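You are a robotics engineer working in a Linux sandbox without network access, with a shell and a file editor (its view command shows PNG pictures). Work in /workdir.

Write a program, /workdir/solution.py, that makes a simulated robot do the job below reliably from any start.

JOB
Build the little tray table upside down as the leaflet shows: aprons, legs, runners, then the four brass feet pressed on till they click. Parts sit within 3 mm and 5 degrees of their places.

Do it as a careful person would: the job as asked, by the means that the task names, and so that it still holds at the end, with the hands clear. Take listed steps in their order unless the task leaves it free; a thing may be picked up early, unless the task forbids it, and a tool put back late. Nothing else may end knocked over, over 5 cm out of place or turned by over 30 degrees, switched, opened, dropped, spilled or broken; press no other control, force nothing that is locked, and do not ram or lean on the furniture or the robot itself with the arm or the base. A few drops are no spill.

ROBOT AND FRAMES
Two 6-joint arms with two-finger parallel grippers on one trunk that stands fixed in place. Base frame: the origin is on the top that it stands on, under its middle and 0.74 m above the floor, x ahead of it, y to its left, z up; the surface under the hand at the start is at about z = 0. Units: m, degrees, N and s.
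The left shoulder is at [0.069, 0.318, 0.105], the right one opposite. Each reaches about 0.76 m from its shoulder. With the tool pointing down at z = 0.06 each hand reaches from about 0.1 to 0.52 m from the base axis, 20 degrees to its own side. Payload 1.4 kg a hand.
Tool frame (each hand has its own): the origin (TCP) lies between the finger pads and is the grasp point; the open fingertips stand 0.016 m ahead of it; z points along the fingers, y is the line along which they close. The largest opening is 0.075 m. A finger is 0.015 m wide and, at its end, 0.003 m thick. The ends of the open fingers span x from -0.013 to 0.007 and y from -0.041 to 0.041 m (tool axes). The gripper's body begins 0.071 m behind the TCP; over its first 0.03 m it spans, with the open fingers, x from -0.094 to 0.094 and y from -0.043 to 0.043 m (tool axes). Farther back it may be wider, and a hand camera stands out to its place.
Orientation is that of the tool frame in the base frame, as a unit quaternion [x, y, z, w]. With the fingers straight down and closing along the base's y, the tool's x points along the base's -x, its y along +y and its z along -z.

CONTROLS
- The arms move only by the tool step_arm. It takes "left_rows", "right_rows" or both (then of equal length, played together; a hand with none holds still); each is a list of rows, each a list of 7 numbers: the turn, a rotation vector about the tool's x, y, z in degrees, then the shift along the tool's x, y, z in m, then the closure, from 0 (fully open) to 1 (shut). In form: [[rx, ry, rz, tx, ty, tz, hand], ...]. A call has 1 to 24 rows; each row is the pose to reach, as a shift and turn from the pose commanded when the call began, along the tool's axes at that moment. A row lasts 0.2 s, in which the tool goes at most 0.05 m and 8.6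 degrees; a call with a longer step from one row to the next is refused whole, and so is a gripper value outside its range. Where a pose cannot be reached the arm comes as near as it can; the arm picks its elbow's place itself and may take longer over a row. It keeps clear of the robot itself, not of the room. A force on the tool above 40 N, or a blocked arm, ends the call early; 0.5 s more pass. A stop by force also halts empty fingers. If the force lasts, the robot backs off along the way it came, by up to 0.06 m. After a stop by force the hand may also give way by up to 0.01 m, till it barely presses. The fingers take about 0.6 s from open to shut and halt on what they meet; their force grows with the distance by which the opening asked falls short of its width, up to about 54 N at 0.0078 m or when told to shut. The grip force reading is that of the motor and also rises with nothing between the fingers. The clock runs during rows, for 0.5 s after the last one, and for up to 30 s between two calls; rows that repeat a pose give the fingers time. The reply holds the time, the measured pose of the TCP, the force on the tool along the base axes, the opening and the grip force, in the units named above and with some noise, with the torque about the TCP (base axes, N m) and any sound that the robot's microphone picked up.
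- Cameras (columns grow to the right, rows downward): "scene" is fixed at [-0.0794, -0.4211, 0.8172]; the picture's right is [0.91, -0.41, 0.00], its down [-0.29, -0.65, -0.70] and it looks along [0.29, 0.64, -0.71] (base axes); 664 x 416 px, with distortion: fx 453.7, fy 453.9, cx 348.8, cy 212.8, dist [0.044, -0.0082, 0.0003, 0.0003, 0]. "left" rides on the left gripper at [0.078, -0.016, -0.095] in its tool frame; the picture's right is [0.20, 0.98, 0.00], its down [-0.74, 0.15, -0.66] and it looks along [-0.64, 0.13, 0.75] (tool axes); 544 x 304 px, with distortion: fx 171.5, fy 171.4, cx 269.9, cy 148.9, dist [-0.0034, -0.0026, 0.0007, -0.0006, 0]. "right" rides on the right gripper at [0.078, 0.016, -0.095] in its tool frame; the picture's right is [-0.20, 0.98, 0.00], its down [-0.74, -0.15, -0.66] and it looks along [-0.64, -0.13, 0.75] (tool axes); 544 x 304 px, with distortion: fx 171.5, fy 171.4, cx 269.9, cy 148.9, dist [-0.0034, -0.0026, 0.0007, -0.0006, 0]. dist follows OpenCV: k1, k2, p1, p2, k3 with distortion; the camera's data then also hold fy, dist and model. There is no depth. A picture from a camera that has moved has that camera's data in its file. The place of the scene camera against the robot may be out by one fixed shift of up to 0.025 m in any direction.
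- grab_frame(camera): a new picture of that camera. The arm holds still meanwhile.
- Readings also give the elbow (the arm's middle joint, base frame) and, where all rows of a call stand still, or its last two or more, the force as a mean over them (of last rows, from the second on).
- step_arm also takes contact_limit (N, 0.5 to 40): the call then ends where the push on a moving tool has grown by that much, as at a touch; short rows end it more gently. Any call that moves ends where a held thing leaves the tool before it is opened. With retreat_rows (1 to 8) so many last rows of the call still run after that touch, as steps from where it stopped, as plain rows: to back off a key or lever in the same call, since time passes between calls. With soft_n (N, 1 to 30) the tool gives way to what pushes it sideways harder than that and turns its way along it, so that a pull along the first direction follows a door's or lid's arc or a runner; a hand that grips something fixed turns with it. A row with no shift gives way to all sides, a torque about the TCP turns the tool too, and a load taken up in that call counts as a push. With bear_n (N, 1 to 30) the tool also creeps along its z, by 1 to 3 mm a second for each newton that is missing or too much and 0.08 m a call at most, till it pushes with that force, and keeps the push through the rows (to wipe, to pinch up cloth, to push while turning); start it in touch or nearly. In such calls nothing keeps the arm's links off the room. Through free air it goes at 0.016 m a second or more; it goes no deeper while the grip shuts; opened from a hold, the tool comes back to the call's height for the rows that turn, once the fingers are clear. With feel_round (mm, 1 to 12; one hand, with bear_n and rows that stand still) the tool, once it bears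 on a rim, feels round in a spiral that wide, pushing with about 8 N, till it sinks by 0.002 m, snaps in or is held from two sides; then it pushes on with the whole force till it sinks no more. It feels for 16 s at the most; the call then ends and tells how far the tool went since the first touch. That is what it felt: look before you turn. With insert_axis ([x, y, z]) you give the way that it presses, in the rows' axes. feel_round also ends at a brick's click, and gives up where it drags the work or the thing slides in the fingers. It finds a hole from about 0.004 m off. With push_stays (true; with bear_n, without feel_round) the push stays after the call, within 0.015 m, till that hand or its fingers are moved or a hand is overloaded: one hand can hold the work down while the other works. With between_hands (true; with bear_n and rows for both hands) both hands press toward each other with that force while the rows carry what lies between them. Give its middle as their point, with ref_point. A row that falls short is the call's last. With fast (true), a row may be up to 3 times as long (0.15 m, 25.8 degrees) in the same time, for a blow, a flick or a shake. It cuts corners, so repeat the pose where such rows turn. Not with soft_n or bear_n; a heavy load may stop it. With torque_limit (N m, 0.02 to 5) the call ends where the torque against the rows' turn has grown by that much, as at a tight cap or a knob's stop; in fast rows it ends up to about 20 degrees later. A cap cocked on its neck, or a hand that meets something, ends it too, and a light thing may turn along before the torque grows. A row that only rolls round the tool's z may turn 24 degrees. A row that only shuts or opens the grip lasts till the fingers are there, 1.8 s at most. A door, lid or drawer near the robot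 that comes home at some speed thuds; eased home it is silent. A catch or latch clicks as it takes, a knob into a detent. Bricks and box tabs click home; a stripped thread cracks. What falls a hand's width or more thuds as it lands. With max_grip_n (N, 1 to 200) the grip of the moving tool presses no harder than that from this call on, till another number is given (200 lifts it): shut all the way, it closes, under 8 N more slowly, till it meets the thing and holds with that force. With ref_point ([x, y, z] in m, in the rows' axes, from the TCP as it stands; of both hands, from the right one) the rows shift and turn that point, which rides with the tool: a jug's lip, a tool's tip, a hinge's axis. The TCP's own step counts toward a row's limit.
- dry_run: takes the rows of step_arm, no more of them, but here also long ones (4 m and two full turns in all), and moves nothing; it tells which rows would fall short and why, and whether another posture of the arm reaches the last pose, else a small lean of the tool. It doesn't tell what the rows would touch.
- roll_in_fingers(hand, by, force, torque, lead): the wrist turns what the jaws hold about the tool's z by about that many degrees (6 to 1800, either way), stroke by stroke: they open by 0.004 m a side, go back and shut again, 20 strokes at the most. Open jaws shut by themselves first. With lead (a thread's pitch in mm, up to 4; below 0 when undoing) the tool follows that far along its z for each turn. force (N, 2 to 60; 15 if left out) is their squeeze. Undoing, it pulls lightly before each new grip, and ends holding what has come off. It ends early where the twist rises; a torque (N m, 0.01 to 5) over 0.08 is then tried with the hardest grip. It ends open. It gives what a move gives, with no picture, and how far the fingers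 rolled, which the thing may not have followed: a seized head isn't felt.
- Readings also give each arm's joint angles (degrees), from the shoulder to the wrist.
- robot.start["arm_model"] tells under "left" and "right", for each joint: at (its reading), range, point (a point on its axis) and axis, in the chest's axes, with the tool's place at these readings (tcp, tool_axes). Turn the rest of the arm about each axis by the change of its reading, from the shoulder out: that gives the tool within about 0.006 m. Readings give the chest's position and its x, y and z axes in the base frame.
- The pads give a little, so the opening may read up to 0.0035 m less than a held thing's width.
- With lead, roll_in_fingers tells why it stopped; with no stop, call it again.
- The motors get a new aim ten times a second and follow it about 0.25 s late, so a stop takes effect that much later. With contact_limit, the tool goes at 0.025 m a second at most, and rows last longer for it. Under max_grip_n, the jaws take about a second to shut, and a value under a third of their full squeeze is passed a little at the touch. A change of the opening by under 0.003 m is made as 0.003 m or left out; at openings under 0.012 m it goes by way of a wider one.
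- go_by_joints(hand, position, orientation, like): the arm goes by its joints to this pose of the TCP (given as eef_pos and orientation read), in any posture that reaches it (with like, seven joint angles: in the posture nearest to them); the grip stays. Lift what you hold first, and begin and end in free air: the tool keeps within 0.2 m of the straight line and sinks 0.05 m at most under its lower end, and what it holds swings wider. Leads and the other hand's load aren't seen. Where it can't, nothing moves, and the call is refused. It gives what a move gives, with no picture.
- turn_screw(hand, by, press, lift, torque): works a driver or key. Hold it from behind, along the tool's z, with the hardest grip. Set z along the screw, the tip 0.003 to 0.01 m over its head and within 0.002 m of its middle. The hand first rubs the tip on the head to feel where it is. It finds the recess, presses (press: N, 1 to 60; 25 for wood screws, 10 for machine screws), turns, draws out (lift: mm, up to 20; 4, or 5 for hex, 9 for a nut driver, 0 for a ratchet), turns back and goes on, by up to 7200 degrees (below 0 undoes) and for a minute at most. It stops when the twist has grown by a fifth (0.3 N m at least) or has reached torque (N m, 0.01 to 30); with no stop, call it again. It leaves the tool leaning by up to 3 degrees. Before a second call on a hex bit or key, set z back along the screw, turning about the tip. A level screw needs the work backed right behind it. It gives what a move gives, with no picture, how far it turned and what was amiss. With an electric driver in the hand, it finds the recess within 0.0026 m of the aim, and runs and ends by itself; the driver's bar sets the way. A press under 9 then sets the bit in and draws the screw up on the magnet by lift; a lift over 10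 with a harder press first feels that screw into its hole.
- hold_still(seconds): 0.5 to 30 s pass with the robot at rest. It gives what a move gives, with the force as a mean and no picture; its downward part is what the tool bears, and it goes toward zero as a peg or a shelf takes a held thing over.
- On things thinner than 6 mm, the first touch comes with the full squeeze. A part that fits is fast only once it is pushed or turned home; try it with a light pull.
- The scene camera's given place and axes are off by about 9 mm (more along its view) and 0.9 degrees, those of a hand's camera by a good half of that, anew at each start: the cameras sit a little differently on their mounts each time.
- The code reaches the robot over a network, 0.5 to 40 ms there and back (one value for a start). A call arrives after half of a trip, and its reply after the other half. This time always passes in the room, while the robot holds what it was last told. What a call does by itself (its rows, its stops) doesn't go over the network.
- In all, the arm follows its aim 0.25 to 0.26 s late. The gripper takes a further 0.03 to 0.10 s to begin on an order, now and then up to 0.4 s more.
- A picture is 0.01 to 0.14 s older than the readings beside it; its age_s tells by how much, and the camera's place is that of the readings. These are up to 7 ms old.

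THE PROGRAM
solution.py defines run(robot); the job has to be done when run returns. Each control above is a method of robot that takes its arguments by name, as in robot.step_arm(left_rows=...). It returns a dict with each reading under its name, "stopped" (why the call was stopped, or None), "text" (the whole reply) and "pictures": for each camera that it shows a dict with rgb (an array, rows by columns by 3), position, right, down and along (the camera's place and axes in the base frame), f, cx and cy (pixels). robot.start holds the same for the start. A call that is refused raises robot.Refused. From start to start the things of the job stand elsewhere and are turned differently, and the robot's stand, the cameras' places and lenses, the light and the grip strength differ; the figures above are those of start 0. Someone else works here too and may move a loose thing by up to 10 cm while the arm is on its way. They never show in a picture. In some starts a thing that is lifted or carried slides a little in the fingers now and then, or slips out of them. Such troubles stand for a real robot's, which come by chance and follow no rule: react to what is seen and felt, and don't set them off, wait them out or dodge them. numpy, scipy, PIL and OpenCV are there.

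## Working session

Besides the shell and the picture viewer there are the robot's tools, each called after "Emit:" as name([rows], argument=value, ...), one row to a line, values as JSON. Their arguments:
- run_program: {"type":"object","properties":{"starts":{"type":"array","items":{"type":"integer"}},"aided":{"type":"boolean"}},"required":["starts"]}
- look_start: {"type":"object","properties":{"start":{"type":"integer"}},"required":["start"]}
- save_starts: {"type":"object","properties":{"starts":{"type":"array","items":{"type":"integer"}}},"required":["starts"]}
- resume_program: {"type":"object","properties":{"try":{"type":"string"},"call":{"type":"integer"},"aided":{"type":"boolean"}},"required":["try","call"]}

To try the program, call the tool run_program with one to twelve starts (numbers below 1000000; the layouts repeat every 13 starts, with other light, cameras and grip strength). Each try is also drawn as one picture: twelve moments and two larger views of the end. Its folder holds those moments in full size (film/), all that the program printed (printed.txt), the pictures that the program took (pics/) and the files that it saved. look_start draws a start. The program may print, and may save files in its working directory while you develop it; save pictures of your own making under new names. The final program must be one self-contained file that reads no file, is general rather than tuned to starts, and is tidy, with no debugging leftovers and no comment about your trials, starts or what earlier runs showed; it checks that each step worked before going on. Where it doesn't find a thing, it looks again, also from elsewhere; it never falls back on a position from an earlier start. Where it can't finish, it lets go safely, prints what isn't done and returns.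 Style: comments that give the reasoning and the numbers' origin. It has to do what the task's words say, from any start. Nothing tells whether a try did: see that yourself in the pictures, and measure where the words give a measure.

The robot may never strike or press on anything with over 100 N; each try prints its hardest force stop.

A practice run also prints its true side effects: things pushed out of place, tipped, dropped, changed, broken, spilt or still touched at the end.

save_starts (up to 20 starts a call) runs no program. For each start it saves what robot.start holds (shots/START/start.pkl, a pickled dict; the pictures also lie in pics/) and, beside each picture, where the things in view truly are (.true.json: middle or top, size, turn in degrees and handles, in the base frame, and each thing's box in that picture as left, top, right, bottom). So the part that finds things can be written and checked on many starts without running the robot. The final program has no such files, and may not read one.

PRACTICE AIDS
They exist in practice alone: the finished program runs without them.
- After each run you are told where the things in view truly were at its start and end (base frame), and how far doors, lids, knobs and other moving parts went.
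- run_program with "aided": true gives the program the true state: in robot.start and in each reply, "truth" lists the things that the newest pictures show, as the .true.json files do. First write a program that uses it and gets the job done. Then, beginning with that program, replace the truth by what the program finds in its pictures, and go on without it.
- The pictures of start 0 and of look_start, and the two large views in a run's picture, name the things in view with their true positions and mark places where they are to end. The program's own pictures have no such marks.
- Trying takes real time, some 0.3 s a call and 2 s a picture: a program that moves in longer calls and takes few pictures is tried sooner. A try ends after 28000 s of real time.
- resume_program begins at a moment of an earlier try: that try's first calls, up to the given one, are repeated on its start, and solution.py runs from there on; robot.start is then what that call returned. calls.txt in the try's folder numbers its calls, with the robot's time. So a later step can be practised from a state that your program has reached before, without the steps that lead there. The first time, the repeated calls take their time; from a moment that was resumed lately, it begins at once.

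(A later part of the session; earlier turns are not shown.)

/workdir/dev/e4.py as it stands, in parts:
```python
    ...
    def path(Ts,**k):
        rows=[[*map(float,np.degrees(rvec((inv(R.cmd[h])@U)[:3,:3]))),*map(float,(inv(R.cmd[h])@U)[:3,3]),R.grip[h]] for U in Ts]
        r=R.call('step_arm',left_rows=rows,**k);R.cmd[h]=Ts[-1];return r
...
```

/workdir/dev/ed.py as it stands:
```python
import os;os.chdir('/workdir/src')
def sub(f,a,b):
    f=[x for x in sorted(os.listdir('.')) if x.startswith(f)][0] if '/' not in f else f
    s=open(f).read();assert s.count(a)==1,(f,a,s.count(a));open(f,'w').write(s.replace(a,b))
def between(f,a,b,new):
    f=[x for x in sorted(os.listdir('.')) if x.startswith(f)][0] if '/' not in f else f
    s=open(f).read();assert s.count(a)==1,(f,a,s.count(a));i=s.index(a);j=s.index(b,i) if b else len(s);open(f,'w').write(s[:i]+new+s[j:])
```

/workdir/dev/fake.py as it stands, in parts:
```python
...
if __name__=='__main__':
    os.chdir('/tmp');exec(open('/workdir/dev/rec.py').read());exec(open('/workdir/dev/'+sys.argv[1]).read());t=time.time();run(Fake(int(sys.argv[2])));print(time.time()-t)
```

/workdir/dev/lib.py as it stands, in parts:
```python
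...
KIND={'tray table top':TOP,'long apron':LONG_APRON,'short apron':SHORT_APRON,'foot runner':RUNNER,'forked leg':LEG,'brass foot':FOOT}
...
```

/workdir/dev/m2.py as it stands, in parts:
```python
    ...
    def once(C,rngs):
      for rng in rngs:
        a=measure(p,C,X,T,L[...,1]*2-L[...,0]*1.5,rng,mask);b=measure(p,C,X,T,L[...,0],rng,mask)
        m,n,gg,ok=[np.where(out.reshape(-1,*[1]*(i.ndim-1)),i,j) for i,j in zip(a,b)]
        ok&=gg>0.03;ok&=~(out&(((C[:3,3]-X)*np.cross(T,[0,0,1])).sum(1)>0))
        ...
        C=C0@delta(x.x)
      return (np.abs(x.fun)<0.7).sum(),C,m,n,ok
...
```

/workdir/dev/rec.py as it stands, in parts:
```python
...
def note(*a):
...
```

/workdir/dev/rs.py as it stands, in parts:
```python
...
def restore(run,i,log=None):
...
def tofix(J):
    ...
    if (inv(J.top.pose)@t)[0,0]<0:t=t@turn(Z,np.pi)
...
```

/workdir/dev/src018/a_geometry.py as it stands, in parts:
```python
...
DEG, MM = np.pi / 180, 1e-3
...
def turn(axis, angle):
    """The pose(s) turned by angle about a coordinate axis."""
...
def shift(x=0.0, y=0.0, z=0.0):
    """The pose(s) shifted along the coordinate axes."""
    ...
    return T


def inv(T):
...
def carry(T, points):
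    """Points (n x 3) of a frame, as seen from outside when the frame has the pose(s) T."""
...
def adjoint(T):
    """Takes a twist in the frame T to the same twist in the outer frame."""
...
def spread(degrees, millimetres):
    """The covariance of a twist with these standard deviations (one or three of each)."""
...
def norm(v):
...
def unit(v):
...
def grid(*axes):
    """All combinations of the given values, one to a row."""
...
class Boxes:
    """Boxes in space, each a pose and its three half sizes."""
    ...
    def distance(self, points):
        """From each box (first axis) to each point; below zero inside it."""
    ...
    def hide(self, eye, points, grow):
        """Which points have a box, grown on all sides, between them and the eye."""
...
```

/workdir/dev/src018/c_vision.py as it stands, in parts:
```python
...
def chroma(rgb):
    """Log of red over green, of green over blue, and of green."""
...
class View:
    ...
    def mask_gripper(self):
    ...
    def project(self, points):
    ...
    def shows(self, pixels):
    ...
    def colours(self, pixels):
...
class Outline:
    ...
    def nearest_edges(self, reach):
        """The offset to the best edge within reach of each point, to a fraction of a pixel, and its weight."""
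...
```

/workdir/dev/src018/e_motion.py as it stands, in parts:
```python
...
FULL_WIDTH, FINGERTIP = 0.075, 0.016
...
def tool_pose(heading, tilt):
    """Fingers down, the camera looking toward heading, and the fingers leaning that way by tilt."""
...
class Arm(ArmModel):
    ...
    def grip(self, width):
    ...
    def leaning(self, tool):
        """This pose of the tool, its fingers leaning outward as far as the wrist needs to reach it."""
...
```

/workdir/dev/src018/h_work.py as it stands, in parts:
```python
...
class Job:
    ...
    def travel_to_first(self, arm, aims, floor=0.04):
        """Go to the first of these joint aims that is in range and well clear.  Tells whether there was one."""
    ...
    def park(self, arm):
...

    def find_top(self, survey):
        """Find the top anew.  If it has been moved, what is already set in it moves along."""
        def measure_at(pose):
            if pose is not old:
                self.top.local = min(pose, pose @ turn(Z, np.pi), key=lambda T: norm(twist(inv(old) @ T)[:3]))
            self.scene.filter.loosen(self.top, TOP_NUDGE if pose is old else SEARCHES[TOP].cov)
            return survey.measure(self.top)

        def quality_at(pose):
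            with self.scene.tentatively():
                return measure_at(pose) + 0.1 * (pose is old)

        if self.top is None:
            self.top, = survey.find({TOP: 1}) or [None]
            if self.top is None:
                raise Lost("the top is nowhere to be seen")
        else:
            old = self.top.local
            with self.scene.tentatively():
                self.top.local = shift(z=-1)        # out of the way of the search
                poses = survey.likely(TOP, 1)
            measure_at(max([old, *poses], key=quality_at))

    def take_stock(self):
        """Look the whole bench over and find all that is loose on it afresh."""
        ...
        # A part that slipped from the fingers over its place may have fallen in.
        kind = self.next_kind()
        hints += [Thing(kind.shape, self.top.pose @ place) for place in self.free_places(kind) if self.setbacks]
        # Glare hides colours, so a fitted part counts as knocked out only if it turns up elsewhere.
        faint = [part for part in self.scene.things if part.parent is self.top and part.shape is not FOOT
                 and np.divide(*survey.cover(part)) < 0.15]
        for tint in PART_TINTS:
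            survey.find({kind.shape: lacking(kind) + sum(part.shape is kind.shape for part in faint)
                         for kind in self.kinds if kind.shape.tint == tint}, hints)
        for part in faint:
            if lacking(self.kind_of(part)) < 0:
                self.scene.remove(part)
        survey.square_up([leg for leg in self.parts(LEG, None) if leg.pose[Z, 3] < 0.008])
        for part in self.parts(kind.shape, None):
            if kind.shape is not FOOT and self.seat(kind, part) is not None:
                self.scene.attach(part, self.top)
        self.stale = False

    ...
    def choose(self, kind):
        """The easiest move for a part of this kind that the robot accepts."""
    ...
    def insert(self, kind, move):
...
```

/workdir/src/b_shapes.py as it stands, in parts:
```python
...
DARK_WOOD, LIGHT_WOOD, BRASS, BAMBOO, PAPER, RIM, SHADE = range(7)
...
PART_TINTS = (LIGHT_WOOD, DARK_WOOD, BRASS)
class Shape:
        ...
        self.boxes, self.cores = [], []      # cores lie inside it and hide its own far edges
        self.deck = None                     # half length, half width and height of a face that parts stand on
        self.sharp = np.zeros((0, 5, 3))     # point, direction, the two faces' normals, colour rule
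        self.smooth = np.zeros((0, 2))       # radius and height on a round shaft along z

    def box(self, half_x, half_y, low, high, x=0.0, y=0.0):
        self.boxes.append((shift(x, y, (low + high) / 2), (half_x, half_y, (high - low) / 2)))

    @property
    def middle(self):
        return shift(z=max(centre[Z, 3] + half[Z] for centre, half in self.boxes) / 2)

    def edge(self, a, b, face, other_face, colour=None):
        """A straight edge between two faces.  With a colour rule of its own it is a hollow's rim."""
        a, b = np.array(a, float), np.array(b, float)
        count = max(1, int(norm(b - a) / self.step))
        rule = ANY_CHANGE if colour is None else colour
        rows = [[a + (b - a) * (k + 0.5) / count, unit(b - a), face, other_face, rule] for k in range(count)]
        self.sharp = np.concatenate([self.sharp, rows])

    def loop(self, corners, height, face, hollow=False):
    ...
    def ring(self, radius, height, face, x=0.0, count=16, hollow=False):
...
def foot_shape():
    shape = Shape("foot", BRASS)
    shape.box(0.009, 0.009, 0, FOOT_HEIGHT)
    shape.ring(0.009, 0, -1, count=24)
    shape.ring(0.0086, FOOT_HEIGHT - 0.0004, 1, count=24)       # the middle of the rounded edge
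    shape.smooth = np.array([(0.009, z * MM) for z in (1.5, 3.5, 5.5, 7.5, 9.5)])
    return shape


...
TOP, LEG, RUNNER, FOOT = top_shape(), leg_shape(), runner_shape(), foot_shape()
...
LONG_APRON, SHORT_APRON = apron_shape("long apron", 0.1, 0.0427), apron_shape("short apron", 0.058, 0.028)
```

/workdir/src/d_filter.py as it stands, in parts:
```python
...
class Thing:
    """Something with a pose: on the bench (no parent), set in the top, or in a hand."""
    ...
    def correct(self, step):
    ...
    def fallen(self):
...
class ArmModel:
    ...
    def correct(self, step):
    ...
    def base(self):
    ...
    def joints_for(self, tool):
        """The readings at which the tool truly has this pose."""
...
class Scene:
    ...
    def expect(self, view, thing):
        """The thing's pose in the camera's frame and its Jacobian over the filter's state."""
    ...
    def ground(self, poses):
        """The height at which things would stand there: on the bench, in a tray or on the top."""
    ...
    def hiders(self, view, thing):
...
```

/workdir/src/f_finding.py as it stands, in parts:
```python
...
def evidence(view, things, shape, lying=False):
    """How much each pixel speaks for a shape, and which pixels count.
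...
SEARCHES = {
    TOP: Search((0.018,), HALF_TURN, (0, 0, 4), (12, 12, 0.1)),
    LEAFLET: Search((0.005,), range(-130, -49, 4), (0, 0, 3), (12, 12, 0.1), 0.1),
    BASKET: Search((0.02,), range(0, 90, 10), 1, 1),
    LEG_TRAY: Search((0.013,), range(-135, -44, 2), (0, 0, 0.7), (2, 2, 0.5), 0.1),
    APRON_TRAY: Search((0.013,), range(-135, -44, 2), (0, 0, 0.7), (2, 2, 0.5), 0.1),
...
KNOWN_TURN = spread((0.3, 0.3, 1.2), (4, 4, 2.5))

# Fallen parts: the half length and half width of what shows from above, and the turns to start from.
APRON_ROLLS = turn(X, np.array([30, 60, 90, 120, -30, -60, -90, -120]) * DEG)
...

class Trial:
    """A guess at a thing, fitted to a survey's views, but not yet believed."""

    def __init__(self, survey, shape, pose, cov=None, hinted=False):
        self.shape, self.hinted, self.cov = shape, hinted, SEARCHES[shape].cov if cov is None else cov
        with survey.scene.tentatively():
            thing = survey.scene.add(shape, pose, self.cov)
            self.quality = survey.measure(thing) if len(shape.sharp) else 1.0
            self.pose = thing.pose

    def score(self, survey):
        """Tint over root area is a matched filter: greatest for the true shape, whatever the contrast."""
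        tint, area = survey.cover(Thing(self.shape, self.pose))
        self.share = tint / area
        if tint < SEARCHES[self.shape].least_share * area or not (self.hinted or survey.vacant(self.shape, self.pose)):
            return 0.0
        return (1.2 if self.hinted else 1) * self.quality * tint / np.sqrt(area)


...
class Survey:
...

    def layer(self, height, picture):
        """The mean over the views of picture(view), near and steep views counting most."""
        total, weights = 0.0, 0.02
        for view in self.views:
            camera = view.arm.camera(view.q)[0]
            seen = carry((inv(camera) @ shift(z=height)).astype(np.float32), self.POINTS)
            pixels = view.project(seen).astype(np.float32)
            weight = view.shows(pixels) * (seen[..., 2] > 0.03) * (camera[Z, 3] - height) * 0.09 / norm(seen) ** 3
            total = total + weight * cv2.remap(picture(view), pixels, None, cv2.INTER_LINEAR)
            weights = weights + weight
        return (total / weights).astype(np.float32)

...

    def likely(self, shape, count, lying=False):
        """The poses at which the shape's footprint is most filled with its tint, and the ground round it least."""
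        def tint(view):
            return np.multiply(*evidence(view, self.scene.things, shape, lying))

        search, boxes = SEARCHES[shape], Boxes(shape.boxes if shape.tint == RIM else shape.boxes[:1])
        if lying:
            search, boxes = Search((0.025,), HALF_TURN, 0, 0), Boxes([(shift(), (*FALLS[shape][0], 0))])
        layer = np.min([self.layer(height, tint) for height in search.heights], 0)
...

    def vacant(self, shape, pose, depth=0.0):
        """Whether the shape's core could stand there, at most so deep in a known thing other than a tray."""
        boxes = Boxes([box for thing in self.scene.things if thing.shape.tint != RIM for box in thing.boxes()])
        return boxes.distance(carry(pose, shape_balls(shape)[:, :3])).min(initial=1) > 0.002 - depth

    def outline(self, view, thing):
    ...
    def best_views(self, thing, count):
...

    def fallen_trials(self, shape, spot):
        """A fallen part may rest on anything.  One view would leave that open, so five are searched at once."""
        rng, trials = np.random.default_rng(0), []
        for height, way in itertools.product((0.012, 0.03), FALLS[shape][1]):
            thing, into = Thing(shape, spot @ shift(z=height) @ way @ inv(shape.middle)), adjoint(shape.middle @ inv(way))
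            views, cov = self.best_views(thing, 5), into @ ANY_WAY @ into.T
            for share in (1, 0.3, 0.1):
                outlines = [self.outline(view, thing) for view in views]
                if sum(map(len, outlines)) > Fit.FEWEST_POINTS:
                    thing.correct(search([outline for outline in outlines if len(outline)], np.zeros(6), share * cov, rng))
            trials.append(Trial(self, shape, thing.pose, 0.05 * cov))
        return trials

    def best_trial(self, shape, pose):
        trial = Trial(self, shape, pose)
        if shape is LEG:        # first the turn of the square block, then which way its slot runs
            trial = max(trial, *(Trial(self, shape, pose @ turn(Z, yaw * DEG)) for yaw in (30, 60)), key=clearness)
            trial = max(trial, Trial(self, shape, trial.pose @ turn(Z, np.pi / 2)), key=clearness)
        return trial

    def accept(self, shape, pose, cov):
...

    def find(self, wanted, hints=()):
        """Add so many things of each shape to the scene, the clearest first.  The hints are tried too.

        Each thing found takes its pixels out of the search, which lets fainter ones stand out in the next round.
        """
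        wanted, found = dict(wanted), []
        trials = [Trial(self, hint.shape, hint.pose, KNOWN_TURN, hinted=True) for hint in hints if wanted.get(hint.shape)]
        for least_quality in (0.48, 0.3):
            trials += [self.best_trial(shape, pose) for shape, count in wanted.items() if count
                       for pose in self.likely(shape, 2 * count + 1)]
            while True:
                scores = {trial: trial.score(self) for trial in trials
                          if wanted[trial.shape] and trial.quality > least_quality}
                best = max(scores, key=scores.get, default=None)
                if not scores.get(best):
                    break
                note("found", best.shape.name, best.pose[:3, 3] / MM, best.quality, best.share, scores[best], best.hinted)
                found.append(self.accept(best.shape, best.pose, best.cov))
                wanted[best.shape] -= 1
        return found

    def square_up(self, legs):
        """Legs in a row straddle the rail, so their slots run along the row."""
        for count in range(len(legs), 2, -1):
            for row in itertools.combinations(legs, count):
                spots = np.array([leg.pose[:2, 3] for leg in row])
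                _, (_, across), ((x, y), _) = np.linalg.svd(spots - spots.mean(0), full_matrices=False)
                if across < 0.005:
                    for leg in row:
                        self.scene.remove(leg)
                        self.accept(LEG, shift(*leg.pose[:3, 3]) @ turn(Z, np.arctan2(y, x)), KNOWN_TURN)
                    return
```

View /workdir/pics/a.png

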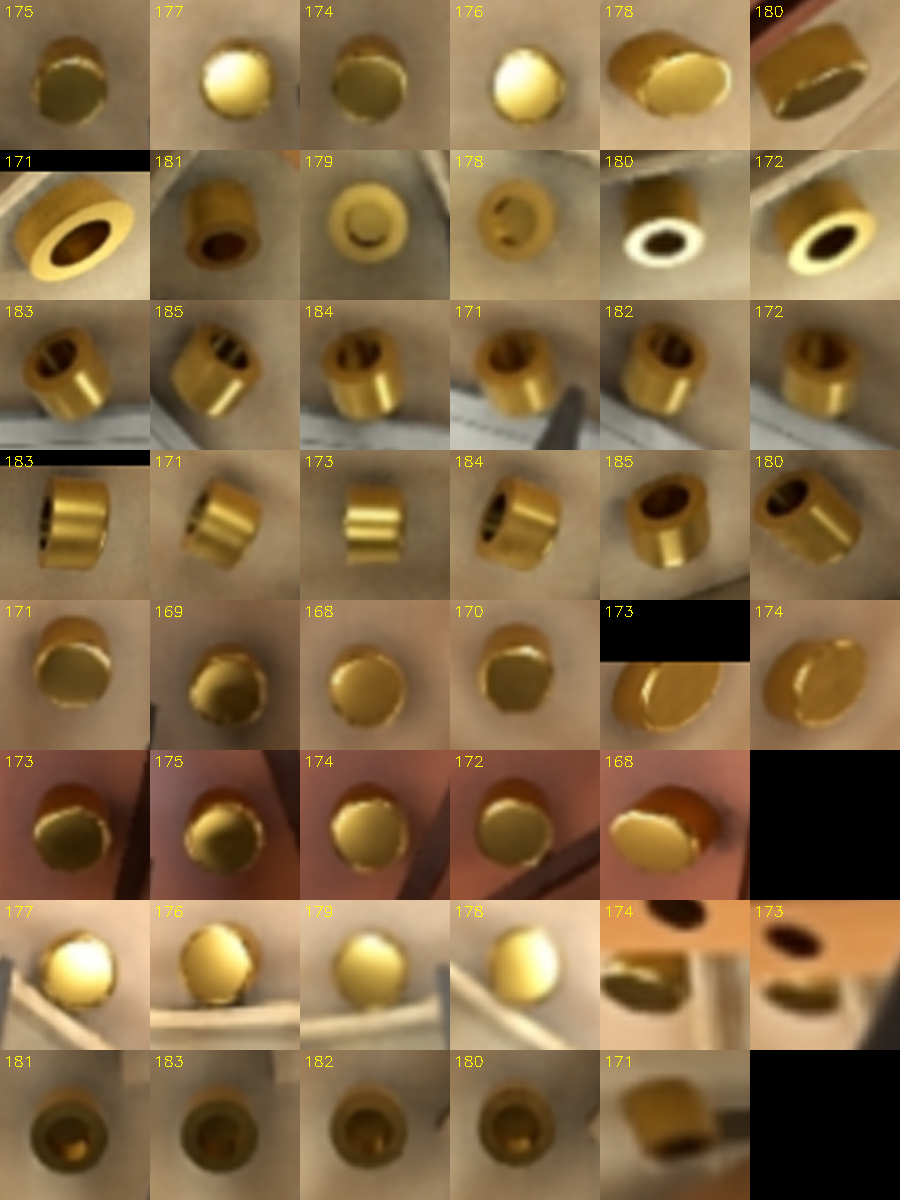

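```bash
cd /workdir/dev && cat > /tmp/e.py <<'E'
import sys;sys.path.insert(0,'/workdir/dev')
from ed import *
sub('b','''    shape.smooth = np.array([(0.009, z * MM) for z in (1.5,''','''    shape.ring(0.005, 0, -1, count=12, hollow=True)
    shape.smooth = np.array([(0.009, z * MM) for z in (1.5,''')
sub('b','''    def edge(self, a, b,''','''    @property
    def turned_over(self):
        return self.middle @ turn(X, np.pi) @ inv(self.middle)

    def edge(self, a, b,''')
between('f','# Fallen parts: the half length','class Trial','''
def ways_to_lie(turns):
    """These turns of a long part, also sloping and shifted along it, and how far such a start may be off."""
    along, slope = grid((0, -0.02, 0.02), np.array([0, -25, 25, -55, 55]) * DEG).T
    return ((turn(Y, slope) @ shift(along))[:, None] @ turns).reshape(-1, 4, 4), spread((15, 10, 4), (8, 6, 8))


# Fallen parts: the half length and half width of what shows from above, and the ways in which they may lie.
APRON_WAYS = ways_to_lie(turn(X, np.array([45, 90, 135, -45, -90, -135]) * DEG))
QUARTERS = turn(X, np.array([-45, 0, 45, 90]) * DEG)
FALLS = {LONG_APRON: ((0.1, 0.014), *APRON_WAYS), SHORT_APRON: ((0.058, 0.014), *APRON_WAYS),
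         RUNNER: ((0.088, 0.01), *ways_to_lie(QUARTERS)),
         LEG: ((0.055, 0.011), *ways_to_lie(np.vstack([QUARTERS @ turn(Y, way * DEG) for way in (90, -90)]))),
         FOOT: ((0.008, 0.008), [np.eye(4), turn(X, np.pi), *turn(Z, np.arange(0, 360, 30) * DEG) @ turn(Y, np.pi / 2)],
                spread((0.7, 0.7, 15), 5))}
FALL_HEIGHTS = (0.011, 0.026, 0.05, 0.125)      # the middle of a part on the bench, the top, the aprons, the legs


''')
between('f','    def likely(self','    def vacant','''    def answers(self, layer, boxes, yaws):
        """For each cell, at the best of the yaws: how much fuller the layer is under the boxes than round them."""
        half = (np.abs(boxes.into[:, None, :3, 3]) + boxes.half).max((0, 1))[:2]
        margin = 0.012 + 0.1 * half[Y]
        side = np.arange(-(cells := int((norm(half) + margin) / self.CELL)), cells + 1) * self.CELL
        best, best_yaws = np.zeros_like(layer), np.zeros_like(layer)
        for yaw in yaws:
            beyond = np.abs(carry(boxes.into @ turn(Z, -yaw), grid(side, side, (0,)))) - boxes.half
            beyond = np.maximum(beyond[..., X], beyond[..., Y]).min(0).reshape(len(side), -1)
            inside, around = beyond <= 0, (beyond > 0.3 * margin) & (beyond < margin)
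            answer = cv2.filter2D(layer, -1, inside / inside.sum() - around / around.sum(), borderType=cv2.BORDER_CONSTANT)
            best_yaws[answer > best], best = yaw, np.maximum(answer, best)
        return best, best_yaws, half + margin

    def summits(self, shape, best, yaws, half):
        """The poses with the best answers, no two within the same footprint."""
        if shape.tint in PART_TINTS:        # parts are within an arm's reach
            best *= np.min([norm(self.POINTS - arm.base()[:3, 3]) for arm in self.scene.arms], 0) < 0.65
        while best.max() > 0.2 * SEARCHES[shape].least_share:
            at = np.unravel_index(best.argmax(), best.shape)
            pose = shift(*self.POINTS[at]) @ turn(Z, yaws[at])
            best[(np.abs(carry(inv(pose), self.POINTS))[..., :2] < half).all(-1)] = 0
            yield pose, at

    def likely(self, shape, count):
        """The poses at which an upright shape is most filled with its tint, and the ground round it least."""
        search, boxes = SEARCHES[shape], Boxes(shape.boxes if shape.tint == RIM else shape.boxes[:1])
        layer, poses = np.min([self.layer(height, shape) for height in search.heights], 0), []
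        for pose, _ in self.summits(shape, *self.answers(layer, boxes, search.yaws)):
            if shape.tint in PART_TINTS and shape is not TOP:
                pose[Z, 3] = self.scene.ground(pose) + 0.006 * (shape is RUNNER)
            if self.vacant(shape, pose, 0.004):
                poses.append(pose)
            if len(poses) == count:
                break
        return poses

    def likely_fallen(self, shape, tried):
        """The likeliest middle of a fallen part that hasn't been tried, if any.  High ones lie on the work."""
        top, = [thing for thing in self.scene.things if thing.shape is TOP]
        on_work = Boxes(top.boxes()).distance(self.POINTS)[0] < 0.04
        boxes, yaws = Boxes([(shift(), (*FALLS[shape][0], 0))]), SEARCHES[RUNNER].yaws
        best, yaws, half = zip(*(self.answers(self.layer(height, shape, True), boxes, yaws) for height in FALL_HEIGHTS))
        best = np.array([answer * (on_work | (height < 0.03)) for answer, height in zip(best, FALL_HEIGHTS)])
        level = best.argmax(0)
        for pose, at in self.summits(shape, best.max(0), np.choose(level, yaws), half[0]):
            if all(norm((pose - other)[:2, 3]) > 0.02 for other in tried):
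                return shift(z=FALL_HEIGHTS[level[at]]) @ pose
        return None

''')
sub('f','''    def layer(self, height, picture):
        """The mean over the views of picture(view), near and steep views counting most."""''','''    def layer(self, height, shape, lying=False):
        """The mean over the views of the evidence for a shape, near and steep views counting most."""''')
sub('f','''            total = total + weight * cv2.remap(picture(view), pixels, None, cv2.INTER_LINEAR)''','''            picture = np.multiply(*evidence(view, self.scene.things, shape, lying))
            total = total + weight * cv2.remap(picture, pixels, None, cv2.INTER_LINEAR)''')
between('f','    def fallen_trials','    def best_trial','''    def fallen_trial(self, shape, spot):
        """A fallen part may rest on anything.  One view would leave that open, so five are searched at once."""
        (_, ways, doubt), rng, starts = FALLS[shape], np.random.default_rng(0), []
        views = self.best_views(Thing(shape, spot @ ways[0] @ inv(shape.middle)), 5)
        for way in ways:
            thing, into = Thing(shape, spot @ way @ inv(shape.middle)), adjoint(shape.middle @ inv(way))
            cov = into @ doubt @ into.T
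            for share in (1, 0.3, 0.1, 0):
                outlines = [outline for view in views if len(outline := self.outline(view, thing))]
                if outlines and share:
                    thing.correct(search(outlines, np.zeros(6), share * cov, rng))
            if outlines:
                support = np.concatenate([outline.nearest_edges(1)[1] for outline in outlines])
                starts.append((support.sum() / np.sqrt(len(support)), thing.pose, 0.05 * cov))
        trials = [Trial(self, shape, pose, cov) for _, pose, cov in sorted(starts, key=lambda start: -start[0])[:8]]
        note("fallen", shape.name, spot[:3, 3] / MM, [(round(t.score(self)), round(t.quality, 2)) for t in trials])
        return [self.right_way_up(max(trials, key=lambda trial: trial.score(self)))] if trials else []

    def right_way_up(self, trial):
        """A runner is the same either way up.  A foot's ends are told apart by its hole."""
        other = trial.pose @ trial.shape.turned_over
        if (trial.shape is RUNNER and other[Z, Z] > 0
                or trial.shape is FOOT and self.hollowness(other) > self.hollowness(trial.pose)):
            trial.pose = other
        return trial

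    def hollowness(self, pose):
        """Above zero if there seems to be a hole in the underside of a foot with this pose.

        Seen at a slant, the hole is darker than the face round it by 0.4 to 2 in log grey; the closed end is even.
        """
        circles = carry(turn(Z, np.arange(16) * np.pi / 8), np.array([(0.007, 0, 0), (0.003, 0, 0)]))
        foot, total = Thing(FOOT, pose), 0.0
        for view in self.views:
            T = self.scene.expect(view, foot)[0]
            seen, facing = carry(T, circles), unit(T[:3, 3]) @ T[:3, Z]
            if 0.3 < facing < 0.95 and 0.03 < T[Z, 3] and view.shows(view.project(seen)).all() \\
                    and not self.scene.hiders(view, foot).hide(np.zeros(3), seen[:, 0], 0).any():
                face, hole = np.median(chroma(view.colours(view.project(seen)))[..., 2], 0)
                total += np.clip(face - hole - 0.2, -0.3, 0.5) / norm(T[:3, 3]) ** 3
                note("hole", face - hole, facing, norm(T[:3, 3]))
        return total

''')
between('f','    def find(self','    def square_up','''    def find(self, wanted, hints=(), look_closely=None):
        """Add so many things of each shape to the scene, the clearest first.  The hints are tried too.

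        Each thing found takes its pixels out of the search, which lets fainter ones stand out in the next round.
        With look_closely, which gives more views of a spot, parts that the hints miss may also have fallen.
        """
        wanted, found, tried = dict(wanted), [], {shape: [] for shape in wanted}
        trials = [Trial(self, hint.shape, hint.pose, KNOWN_TURN, hinted=True) for hint in hints if wanted.get(hint.shape)]
        for lap, least_quality in enumerate((0.48, 0.48, 0.42, 0.36, 0.3) if look_closely else (0.48, 0.3)):
            for shape in [shape for shape, count in wanted.items() if count and (lap or not look_closely)]:
                if look_closely and (spot := self.likely_fallen(shape, tried[shape])) is not None:
                    tried[shape].append(spot)
                    self.views += look_closely(spot)
                    trials += self.fallen_trial(shape, spot)
                if not (look_closely and shape is FOOT):
                    trials += [self.best_trial(shape, pose) for pose in self.likely(shape, 2 * wanted[shape] + 1)]
            while True:
                scores = {trial: trial.score(self) for trial in trials
                          if wanted[trial.shape] and trial.quality > least_quality}
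                best = max(scores, key=scores.get, default=None)
                if not scores.get(best):
                    break
                note("found", best.shape.name, best.pose[:3, 3] / MM, best.pose[Z, :3] * 10, best.quality, best.share, scores[best], best.hinted)
                found.append(self.accept(best.shape, best.pose, best.cov))
                wanted[best.shape] -= 1
        return found

''')
sub('h','''for kind in self.kinds if kind.shape.tint == tint}, hints)''','''for kind in self.kinds if kind.shape.tint == tint},
                        hints, self.look_closely if self.surveys > 1 else None)''')
sub('h','''    def find_top(self, survey):''','''    def look_closely(self, spot):
        """Views of a spot from four sides, as low and as near as the nearer arm can get."""
        arm, views = min(self.arms, key=lambda arm: norm((arm.base() - spot)[:3, 3])), []
        x, y, _ = (spot - arm.base())[:3, 3]
        back, tilt, aside = grid((0.05, 0.075, 0.1, 0.14), (15, 0, -15), (0, 15, -15)).T
        arm.grip(FULL_WIDTH)
        for heading in np.arctan2(y, x) + np.array([-100, -35, 35, 100]) * DEG:
            tools = shift(*spot[:3, 3]) @ tool_pose(heading + aside * DEG, tilt * DEG) @ shift(z=-back)
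            if self.travel_to_first(arm, [arm.joints_for(arm.leaning(tool)) for tool in tools]):
                views.append(self.view(arm))
                views[-1].mask_gripper()
        self.park(arm)
        return views

    def find_top(self, survey):''')
E
python /tmp/e.py; cat > f3.py <<'E'
# the whole stock-taking on recorded surveys
from rs import *
import lib
lib.note=lambda *a:print('   ',*[round(float(x),2) if isinstance(x,(float,np.floating)) else np.round(x,0) if isinstance(x,np.ndarray) else x for x in a],flush=True) if '-v' in sys.argv and a[0]!='hole' else None
for a in sys.argv[1:]:
    if a[0]=='-':continue
    run,i=a.split(':');J=restore(run,int(i));J.surveys=2;J.look_closely=lambda spot:[];t0=time.time()
    J.take_stock();F=tofix(J);print(a,'cpu %.0f'%(time.time()-t0))
    for t in J.truth:
        sh=KIND.get(t['name'])
        if sh in (None,TOP):continue
        c=[(F@th.pose@sh.middle) for th in J.scene.things if th.shape is sh]
        b=min(c,key=lambda P:norm(P[:3,3]-t['centre']),default=np.eye(4));e=(b[:3,3]-t['centre'])*1e3
        if norm(e)>5 or t['tilt']>10 or b[2,2]<.98:print('  ',t['name'],t['centre'],t['tilt'],'err',e.round(),'tilt %.0f'%(np.arccos(b[2,2])/DEG),'MISSED' if norm(e)>6 else '')
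E
(python f3.py -v 018_start43:1 > /tmp/a1.txt 2>&1 &  python f3.py -v 018_start46:1  > /tmp/a2.txt 2>&1; wait); cat /tmp/a1.txt /tmp/a2.txt | cut -c1-170
```

```text
    found leaflet [ 521. -128.    1.] [-0. -0. 10.] 0.63 0.57 190.8 True
    found basket [ 304. -752.    0.] [ 0.  0. 10.] 1.0 0.57 125.67 True
    found leg tray [310. 146.  -1.] [ 0.  0. 10.] 0.6 0.3 55.97 True
    found apron tray [ 302. -466.   -0.] [-0.  0. 10.] 0.59 0.27 50.56 True
    found runner [ 189. -494.   13.] [-0. -0. 10.] 0.73 0.84 93.07 True
    found long apron [ 398. -467.    5.] [-0. -0. 10.] 0.72 0.71 88.39 True
    found short apron [ 263. -466.    5.] [-0. -0. 10.] 0.67 0.69 58.96 True
    found short apron [ 449. -376.   -0.] [-0. -0. 10.] 0.67 0.73 53.03 True
    fallen long apron [250.   4.  11.] [(35, np.float64(0.34)), (39, np.float64(0.38)), (0, np.float64(0.4)), (0, np.float64(0.4)), (39, np.float64(0.38)), (0, np.float64
    fallen runner [248.  14.  11.] [(81, np.float64(0.67)), (80, np.float64(0.67)), (80, np.float64(0.66)), (80, np.float64(0.66)), (81, np.float64(0.67)), (80, np.float6
    found runner [247.  12.  12.] [-1. -0. 10.] 0.67 0.85 80.82 False
    found long apron [ 353. -467.    4.] [-0. -0. 10.] 0.71 0.75 79.36 False
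    found leg [376. 180.   6.] [ 0.  0. 10.] 0.75 0.72 69.94 True
    found leg [375. 110.   6.] [ 0.  0. 10.] 0.79 0.68 53.7 True
    found leg [374.  39.   5.] [-0. -0. 10.] 0.78 0.66 49.97 True
    fallen leg [ 284. -176.   11.] [(0, np.float64(0.35)), (0, np.float64(0.2)), (0, np.float64(0.22)), (0, np.float64(0.07)), (0, np.float64(0.28)), (0, np.float64(0.18)
    fallen leg [  54. -910.   26.] [(0, np.float64(0.45)), (0, np.float64(0.42)), (0, np.float64(0.41)), (0, np.float64(0.44)), (0, np.float64(0.43)), (0, np.float64(0.41
    fallen leg [  10. -876.   26.] [(6, np.float64(0.43)), (6, np.float64(0.41)), (6, np.float64(0.32)), (4, np.float64(0.37)), (4, np.float64(0.36)), (0, np.float64(0.4)
    found leg [  39. -930.  -11.] [-8. -1.  5.] 0.43 0.4 5.84 False
    found foot [305. 154.   5.] [ 0. -0. 10.] 0.87 0.38 20.76 True
    found foot [324.  84.   5.] [ 0. -0. 10.] 0.89 0.41 19.72 True
    found foot [452. 294.   1.] [ 0.  0. 10.] 0.78 0.35 13.99 True
    fallen foot [ 328. -670.   26.] []
    fallen foot [ 346. -686.   11.] []
    fallen foot [468. -58.  11.] [(3, np.float64(0.67)), (3, np.float64(0.68)), (3, np.float64(0.58)), (4, np.float64(0.84)), (4, np.float64(0.84)), (3, np.float64(0.58))
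    found foot [462. -59.   6.] [-10.  -0.   0.] 0.84 0.27 3.9 False
018_start43:1 cpu 230
   foot runner [0.252, 0.014, 0.018] 175 err [2. 1. 0.] tilt 5 
   forked leg [0.286, -0.177, 0.029] 92 err [ 96. 218.  35.] tilt 0 MISSED
   brass foot [0.472, -0.053, 0.009] 88 err [ 3. -1. -3.] tilt 90 
   brass foot [0.456, 0.295, 0.007] 0 err [ 5.  0. -0.] tilt 0 
    found basket [ 316. -446.    0.] [ 0.  0. 10.] 1.0 0.62 304.77 True
    found leaflet [541. 103.   0.] [ 0. -0. 10.] 0.56 0.57 159.26 True
    found apron tray [ 314. -164.   -1.] [-0.  0. 10.] 0.56 0.3 53.58 True
    found leg tray [306. 452.  -1.] [-0.  0. 10.] 0.55 0.27 46.73 True
    found runner [ 187. -211.   12.] [ 0. -0. 10.] 0.66 0.81 79.76 True
    found long apron [ 364. -164.    4.] [-0. -0. 10.] 0.66 0.64 66.9 True
    found short apron [ 320. -164.    5.] [-0. -0. 10.] 0.65 0.65 53.14 True
    fallen long apron [204. 474.  26.] [(32, np.float64(0.35)), (32, np.float64(0.35)), (33, np.float64(0.35)), (32, np.float64(0.34)), (32, np.float64(0.35)), (32, np.fl
    fallen short apron [196. 456.  11.] [(27, np.float64(0.32)), (27, np.float64(0.32)), (28, np.float64(0.33)), (27, np.float64(0.32)), (22, np.float64(0.26)), (28, np.f
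    fallen runner [206. 486.  11.] [(78, np.float64(0.75)), (78, np.float64(0.75)), (78, np.float64(0.74)), (78, np.float64(0.74)), (78, np.float64(0.74)), (78, np.float6
    found runner [206. 483.  12.] [-0. -0. 10.] 0.75 0.69 78.29 False
    fallen long apron [432.   6.  11.] [(47, np.float64(0.57)), (47, np.float64(0.57)), (47, np.float64(0.57)), (47, np.float64(0.57)), (47, np.float64(0.57)), (47, np.fl
    fallen short apron [418. -36.  11.] [(28, np.float64(0.36)), (28, np.float64(0.37)), (28, np.float64(0.37)), (29, np.float64(0.37)), (28, np.float64(0.36)), (28, np.f
    found long apron [444.   3.  14.] [ -1. -10.  -0.] 0.57 0.76 47.09 False
    fallen short apron [466. -26.  11.] [(24, np.float64(0.65)), (24, np.float64(0.64)), (24, np.float64(0.64)), (24, np.float64(0.64)), (24, np.float64(0.65)), (24, np.f
    found short apron [457. -13.   3.] [ 0. 10. -0.] 0.65 0.75 24.48 False
    found leg [373. 421.   5.] [ 0. -0. 10.] 0.75 0.73 80.77 True
    found leg [370. 491.   5.] [ 0. -0. 10.] 0.8 0.72 78.42 True
    found leg [367. 561.   5.] [-0. -0. 10.] 0.67 0.72 49.27 True
    fallen leg [  12. -864.   26.] [(2, np.float64(0.09)), (6, np.float64(0.21)), (3, np.float64(0.1)), (2, np.float64(0.08)), (2, np.float64(0.09)), (2, np.float64(0.09)
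    found leg [375. 350.   5.] [-0. -0. 10.] 0.77 0.69 59.27 False
    found foot [454. 538.  -0.] [ 0.  0. 10.] 0.88 0.34 14.56 True
    found foot [478. 441.  -1.] [ 0. -0. 10.] 0.81 0.35 13.46 True
    found foot [441. 266.   1.] [ 0.  0. 10.] 0.69 0.33 11.21 True
    fallen foot [246. 474.  11.] [(19, np.float64(0.84)), (17, np.float64(0.75)), (13, np.float64(0.58)), (7, np.float64(0.3)), (8, np.float64(0.38)), (11, np.float64(0.5
    found foot [246. 473.  17.] [ -0.  -0. -10.] 0.84 0.4 18.59 False
018_start46:1 cpu 278
   short apron [0.468, -0.013, 0.004] 90 err [-0. -2. -1.] tilt 91 
   long apron [0.425, 0.007, 0.014] 92 err [ 0. -1. -0.] tilt 91 
   brass foot [0.244, 0.472, 0.012] 180 err [ 2. -0. -1.] tilt 180 
```

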